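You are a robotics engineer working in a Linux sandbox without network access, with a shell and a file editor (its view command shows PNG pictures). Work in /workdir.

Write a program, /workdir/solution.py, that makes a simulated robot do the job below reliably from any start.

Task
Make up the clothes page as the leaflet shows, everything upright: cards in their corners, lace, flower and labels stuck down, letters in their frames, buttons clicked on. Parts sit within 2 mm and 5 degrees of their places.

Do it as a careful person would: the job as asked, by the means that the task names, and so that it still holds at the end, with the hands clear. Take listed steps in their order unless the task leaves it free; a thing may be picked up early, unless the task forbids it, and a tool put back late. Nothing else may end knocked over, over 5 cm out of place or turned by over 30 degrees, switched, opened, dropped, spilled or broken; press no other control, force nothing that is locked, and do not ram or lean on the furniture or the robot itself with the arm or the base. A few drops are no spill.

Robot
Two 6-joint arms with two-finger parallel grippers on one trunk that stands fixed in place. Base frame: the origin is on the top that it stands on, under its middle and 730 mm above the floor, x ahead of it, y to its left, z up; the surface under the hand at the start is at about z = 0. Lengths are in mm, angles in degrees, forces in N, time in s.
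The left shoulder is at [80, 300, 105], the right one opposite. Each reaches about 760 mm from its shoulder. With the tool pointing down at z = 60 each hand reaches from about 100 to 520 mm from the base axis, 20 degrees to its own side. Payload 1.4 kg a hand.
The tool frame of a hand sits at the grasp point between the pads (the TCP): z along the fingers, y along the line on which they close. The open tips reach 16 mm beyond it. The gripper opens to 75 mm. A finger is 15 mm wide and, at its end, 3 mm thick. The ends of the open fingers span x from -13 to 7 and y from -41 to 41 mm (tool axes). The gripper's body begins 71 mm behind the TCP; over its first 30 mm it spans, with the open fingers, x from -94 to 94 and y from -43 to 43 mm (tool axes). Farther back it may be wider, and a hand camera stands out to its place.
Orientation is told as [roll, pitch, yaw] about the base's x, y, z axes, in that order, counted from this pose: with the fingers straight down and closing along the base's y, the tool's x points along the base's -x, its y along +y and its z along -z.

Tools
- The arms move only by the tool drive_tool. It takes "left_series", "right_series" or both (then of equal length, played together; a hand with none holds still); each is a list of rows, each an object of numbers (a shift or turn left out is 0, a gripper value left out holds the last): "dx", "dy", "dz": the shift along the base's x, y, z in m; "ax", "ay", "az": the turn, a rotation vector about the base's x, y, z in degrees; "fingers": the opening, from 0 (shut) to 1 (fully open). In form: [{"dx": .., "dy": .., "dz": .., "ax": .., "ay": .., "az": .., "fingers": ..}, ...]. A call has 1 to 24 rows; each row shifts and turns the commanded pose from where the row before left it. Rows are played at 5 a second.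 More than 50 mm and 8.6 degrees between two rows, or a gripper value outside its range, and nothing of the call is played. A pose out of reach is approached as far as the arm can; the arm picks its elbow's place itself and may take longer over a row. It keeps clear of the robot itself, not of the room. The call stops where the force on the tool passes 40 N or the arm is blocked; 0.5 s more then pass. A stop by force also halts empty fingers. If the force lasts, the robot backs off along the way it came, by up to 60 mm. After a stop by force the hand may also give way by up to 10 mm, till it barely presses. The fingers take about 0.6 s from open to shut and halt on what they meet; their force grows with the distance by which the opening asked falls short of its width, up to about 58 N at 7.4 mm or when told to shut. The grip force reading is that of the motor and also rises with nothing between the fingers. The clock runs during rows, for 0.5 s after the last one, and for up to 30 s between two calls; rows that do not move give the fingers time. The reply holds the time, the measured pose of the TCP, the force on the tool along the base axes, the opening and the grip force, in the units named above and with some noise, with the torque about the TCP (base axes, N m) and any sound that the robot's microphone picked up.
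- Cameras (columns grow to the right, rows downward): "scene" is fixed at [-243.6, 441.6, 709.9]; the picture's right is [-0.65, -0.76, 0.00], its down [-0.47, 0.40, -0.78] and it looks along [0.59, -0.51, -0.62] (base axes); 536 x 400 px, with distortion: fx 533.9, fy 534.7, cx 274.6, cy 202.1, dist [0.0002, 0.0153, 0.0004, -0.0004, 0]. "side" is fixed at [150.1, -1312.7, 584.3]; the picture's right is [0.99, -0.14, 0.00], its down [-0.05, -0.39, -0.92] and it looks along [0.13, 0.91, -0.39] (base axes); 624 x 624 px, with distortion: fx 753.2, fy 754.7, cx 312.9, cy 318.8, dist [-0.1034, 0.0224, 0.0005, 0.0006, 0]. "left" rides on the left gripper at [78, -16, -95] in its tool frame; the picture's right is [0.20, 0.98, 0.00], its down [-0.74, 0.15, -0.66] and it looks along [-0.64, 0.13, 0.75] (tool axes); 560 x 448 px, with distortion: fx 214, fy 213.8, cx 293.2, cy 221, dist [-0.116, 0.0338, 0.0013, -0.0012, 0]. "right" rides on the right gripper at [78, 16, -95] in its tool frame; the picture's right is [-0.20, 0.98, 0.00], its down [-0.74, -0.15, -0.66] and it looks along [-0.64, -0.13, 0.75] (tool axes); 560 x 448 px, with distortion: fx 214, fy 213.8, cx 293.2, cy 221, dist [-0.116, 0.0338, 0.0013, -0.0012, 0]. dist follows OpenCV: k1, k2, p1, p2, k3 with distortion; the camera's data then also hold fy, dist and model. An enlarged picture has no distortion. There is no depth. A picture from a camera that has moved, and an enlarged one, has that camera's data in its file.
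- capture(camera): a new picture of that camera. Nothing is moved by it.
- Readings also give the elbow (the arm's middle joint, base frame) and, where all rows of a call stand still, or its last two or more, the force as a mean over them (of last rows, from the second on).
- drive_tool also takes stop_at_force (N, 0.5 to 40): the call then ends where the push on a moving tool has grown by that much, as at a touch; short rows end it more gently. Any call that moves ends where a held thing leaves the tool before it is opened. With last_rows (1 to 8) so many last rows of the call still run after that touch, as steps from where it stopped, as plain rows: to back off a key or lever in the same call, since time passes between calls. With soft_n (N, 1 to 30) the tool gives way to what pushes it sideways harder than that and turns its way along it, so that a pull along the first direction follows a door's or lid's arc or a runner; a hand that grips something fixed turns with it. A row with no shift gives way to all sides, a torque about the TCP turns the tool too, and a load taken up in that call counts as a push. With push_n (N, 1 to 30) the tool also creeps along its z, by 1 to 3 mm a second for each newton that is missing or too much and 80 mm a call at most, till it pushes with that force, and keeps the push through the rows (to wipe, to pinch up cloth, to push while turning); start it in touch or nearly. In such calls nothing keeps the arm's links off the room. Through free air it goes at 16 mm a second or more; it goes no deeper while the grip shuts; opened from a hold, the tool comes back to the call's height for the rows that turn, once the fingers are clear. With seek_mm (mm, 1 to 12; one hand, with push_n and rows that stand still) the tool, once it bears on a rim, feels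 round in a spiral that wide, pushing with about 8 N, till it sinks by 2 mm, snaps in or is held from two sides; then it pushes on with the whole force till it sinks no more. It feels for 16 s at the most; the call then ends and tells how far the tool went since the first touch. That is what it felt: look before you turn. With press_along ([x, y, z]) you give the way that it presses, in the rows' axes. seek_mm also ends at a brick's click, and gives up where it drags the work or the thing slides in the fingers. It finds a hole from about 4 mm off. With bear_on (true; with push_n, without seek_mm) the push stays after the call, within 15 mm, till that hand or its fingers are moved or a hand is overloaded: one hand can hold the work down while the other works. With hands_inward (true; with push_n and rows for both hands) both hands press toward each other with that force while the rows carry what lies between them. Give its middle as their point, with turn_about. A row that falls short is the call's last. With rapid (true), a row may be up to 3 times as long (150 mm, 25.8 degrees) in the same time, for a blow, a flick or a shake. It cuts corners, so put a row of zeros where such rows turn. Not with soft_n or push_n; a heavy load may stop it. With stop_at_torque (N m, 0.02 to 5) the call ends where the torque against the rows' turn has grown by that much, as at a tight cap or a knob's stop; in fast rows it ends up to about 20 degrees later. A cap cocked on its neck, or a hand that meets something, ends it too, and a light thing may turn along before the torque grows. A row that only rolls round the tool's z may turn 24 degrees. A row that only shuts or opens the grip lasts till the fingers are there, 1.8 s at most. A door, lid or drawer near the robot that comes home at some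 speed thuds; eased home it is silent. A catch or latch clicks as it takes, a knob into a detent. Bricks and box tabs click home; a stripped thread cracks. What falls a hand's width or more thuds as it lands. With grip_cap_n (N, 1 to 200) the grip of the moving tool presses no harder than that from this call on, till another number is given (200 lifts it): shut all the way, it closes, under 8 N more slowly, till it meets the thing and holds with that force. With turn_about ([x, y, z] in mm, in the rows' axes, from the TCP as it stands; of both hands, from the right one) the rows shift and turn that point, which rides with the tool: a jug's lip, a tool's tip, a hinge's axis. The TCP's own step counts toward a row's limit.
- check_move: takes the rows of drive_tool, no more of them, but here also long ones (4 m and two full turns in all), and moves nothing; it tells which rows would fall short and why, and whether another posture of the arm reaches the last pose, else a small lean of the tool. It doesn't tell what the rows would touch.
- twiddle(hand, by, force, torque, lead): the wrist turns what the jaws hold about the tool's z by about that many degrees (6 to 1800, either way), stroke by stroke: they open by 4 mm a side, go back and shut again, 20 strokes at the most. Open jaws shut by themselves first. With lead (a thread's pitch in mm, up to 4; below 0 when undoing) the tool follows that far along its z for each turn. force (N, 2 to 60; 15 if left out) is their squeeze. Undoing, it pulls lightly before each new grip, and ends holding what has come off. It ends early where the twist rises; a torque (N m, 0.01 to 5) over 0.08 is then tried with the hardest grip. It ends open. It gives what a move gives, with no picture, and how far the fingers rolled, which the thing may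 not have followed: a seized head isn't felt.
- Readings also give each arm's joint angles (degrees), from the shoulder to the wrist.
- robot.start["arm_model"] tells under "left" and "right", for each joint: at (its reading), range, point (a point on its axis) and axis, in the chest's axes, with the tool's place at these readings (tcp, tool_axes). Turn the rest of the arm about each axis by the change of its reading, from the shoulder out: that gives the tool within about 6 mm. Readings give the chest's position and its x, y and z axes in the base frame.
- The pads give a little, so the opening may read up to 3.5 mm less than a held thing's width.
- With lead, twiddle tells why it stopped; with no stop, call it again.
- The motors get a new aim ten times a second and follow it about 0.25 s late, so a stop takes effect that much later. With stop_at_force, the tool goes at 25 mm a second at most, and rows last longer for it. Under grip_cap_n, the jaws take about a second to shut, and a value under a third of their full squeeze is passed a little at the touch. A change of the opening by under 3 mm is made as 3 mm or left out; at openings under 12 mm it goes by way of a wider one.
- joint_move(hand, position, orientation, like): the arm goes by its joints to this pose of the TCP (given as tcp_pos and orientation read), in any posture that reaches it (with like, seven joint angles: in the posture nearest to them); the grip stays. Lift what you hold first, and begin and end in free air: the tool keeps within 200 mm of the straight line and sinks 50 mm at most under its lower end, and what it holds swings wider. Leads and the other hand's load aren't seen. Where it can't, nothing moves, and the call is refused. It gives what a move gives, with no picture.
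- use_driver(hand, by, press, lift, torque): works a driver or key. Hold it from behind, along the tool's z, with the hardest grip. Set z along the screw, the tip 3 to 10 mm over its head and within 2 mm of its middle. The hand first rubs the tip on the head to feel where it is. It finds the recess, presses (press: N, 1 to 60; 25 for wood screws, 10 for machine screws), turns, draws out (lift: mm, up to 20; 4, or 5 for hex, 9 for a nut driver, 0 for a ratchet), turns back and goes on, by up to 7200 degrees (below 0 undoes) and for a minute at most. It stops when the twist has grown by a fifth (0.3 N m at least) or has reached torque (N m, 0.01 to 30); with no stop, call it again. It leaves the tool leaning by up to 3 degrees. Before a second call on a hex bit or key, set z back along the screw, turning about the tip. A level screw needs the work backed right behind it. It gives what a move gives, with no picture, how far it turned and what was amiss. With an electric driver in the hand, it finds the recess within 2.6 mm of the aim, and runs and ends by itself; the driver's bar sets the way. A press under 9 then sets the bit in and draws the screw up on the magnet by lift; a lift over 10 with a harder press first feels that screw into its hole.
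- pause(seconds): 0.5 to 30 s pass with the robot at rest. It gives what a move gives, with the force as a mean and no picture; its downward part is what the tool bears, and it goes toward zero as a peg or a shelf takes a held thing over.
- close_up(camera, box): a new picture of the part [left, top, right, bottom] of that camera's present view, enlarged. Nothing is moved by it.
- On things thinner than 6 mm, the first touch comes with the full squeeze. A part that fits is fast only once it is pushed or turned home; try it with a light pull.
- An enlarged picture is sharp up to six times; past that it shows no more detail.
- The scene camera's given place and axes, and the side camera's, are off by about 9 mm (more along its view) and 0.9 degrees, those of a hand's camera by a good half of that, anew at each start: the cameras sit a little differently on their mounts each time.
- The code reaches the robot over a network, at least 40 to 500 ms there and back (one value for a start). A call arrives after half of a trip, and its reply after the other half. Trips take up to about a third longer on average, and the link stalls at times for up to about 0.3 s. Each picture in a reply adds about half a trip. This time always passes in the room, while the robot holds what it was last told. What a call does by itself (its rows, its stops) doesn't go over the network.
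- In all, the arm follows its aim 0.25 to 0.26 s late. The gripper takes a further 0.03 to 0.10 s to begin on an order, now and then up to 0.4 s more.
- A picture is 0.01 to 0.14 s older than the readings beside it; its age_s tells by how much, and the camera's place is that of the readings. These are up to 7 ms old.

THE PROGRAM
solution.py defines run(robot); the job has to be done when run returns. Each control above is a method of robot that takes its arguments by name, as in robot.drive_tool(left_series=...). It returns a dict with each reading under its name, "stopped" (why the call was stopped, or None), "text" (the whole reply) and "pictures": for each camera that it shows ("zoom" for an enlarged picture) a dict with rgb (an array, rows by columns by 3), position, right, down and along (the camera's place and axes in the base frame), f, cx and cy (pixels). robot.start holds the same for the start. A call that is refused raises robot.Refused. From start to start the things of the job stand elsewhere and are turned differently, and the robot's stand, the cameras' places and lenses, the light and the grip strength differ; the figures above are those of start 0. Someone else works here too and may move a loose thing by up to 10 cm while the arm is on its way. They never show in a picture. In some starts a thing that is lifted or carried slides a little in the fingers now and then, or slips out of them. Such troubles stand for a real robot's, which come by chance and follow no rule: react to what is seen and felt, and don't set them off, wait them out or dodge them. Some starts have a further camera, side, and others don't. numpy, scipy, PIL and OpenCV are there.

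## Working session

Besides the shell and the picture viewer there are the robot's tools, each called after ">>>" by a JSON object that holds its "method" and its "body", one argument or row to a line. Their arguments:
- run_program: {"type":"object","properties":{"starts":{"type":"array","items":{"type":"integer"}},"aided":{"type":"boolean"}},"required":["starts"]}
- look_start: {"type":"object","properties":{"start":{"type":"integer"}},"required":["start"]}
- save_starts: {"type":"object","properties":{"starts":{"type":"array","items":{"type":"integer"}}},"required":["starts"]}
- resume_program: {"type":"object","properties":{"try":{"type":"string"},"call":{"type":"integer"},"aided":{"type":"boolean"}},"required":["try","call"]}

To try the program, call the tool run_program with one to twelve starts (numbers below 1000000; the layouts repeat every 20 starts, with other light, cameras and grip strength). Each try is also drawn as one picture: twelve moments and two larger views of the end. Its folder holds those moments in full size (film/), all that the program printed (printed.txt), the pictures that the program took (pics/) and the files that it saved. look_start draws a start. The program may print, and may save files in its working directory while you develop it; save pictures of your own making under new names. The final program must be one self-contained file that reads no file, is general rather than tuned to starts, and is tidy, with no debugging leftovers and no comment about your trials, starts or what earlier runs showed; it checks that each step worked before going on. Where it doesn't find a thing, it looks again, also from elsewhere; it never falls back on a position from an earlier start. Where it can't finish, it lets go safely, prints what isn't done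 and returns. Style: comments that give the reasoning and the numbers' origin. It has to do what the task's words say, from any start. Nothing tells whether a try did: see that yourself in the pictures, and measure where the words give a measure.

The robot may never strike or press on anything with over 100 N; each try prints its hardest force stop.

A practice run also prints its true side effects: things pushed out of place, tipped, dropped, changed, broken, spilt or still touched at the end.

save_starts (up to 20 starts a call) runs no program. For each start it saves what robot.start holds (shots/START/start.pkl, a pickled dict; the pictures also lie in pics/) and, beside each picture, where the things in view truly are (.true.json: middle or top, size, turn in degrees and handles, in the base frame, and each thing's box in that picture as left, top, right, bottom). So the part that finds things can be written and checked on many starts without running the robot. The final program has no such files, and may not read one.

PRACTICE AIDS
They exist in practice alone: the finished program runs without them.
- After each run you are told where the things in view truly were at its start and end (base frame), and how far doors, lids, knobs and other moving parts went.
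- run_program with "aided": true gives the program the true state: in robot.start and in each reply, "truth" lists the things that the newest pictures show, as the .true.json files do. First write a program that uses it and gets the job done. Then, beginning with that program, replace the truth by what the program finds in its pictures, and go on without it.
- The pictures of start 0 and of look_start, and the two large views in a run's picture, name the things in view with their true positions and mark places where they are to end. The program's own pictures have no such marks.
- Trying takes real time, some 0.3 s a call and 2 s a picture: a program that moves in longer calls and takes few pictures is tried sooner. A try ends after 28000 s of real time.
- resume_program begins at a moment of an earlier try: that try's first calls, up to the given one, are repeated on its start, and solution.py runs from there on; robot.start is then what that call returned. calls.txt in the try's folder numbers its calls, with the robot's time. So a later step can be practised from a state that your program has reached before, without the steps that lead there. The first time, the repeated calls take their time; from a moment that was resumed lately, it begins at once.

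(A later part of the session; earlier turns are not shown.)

View /workdir/v/a.png

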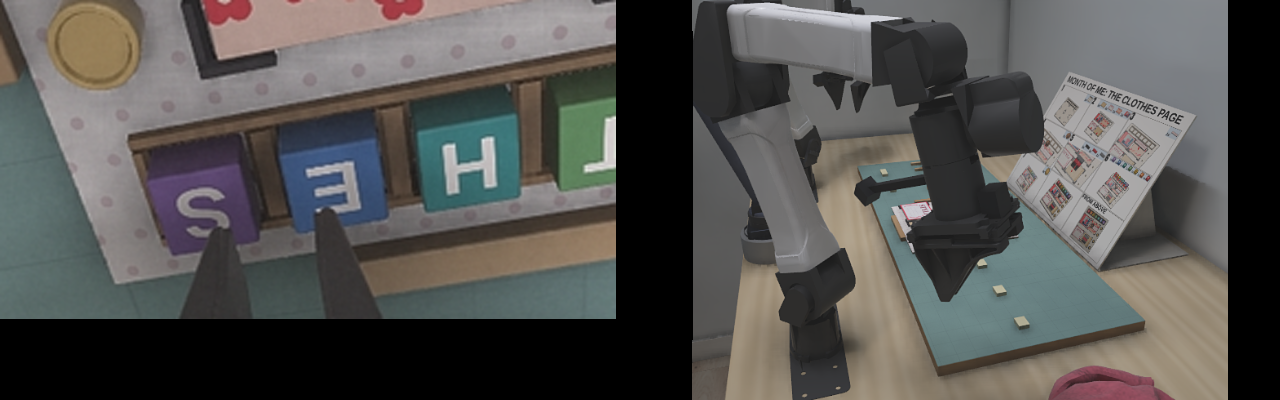

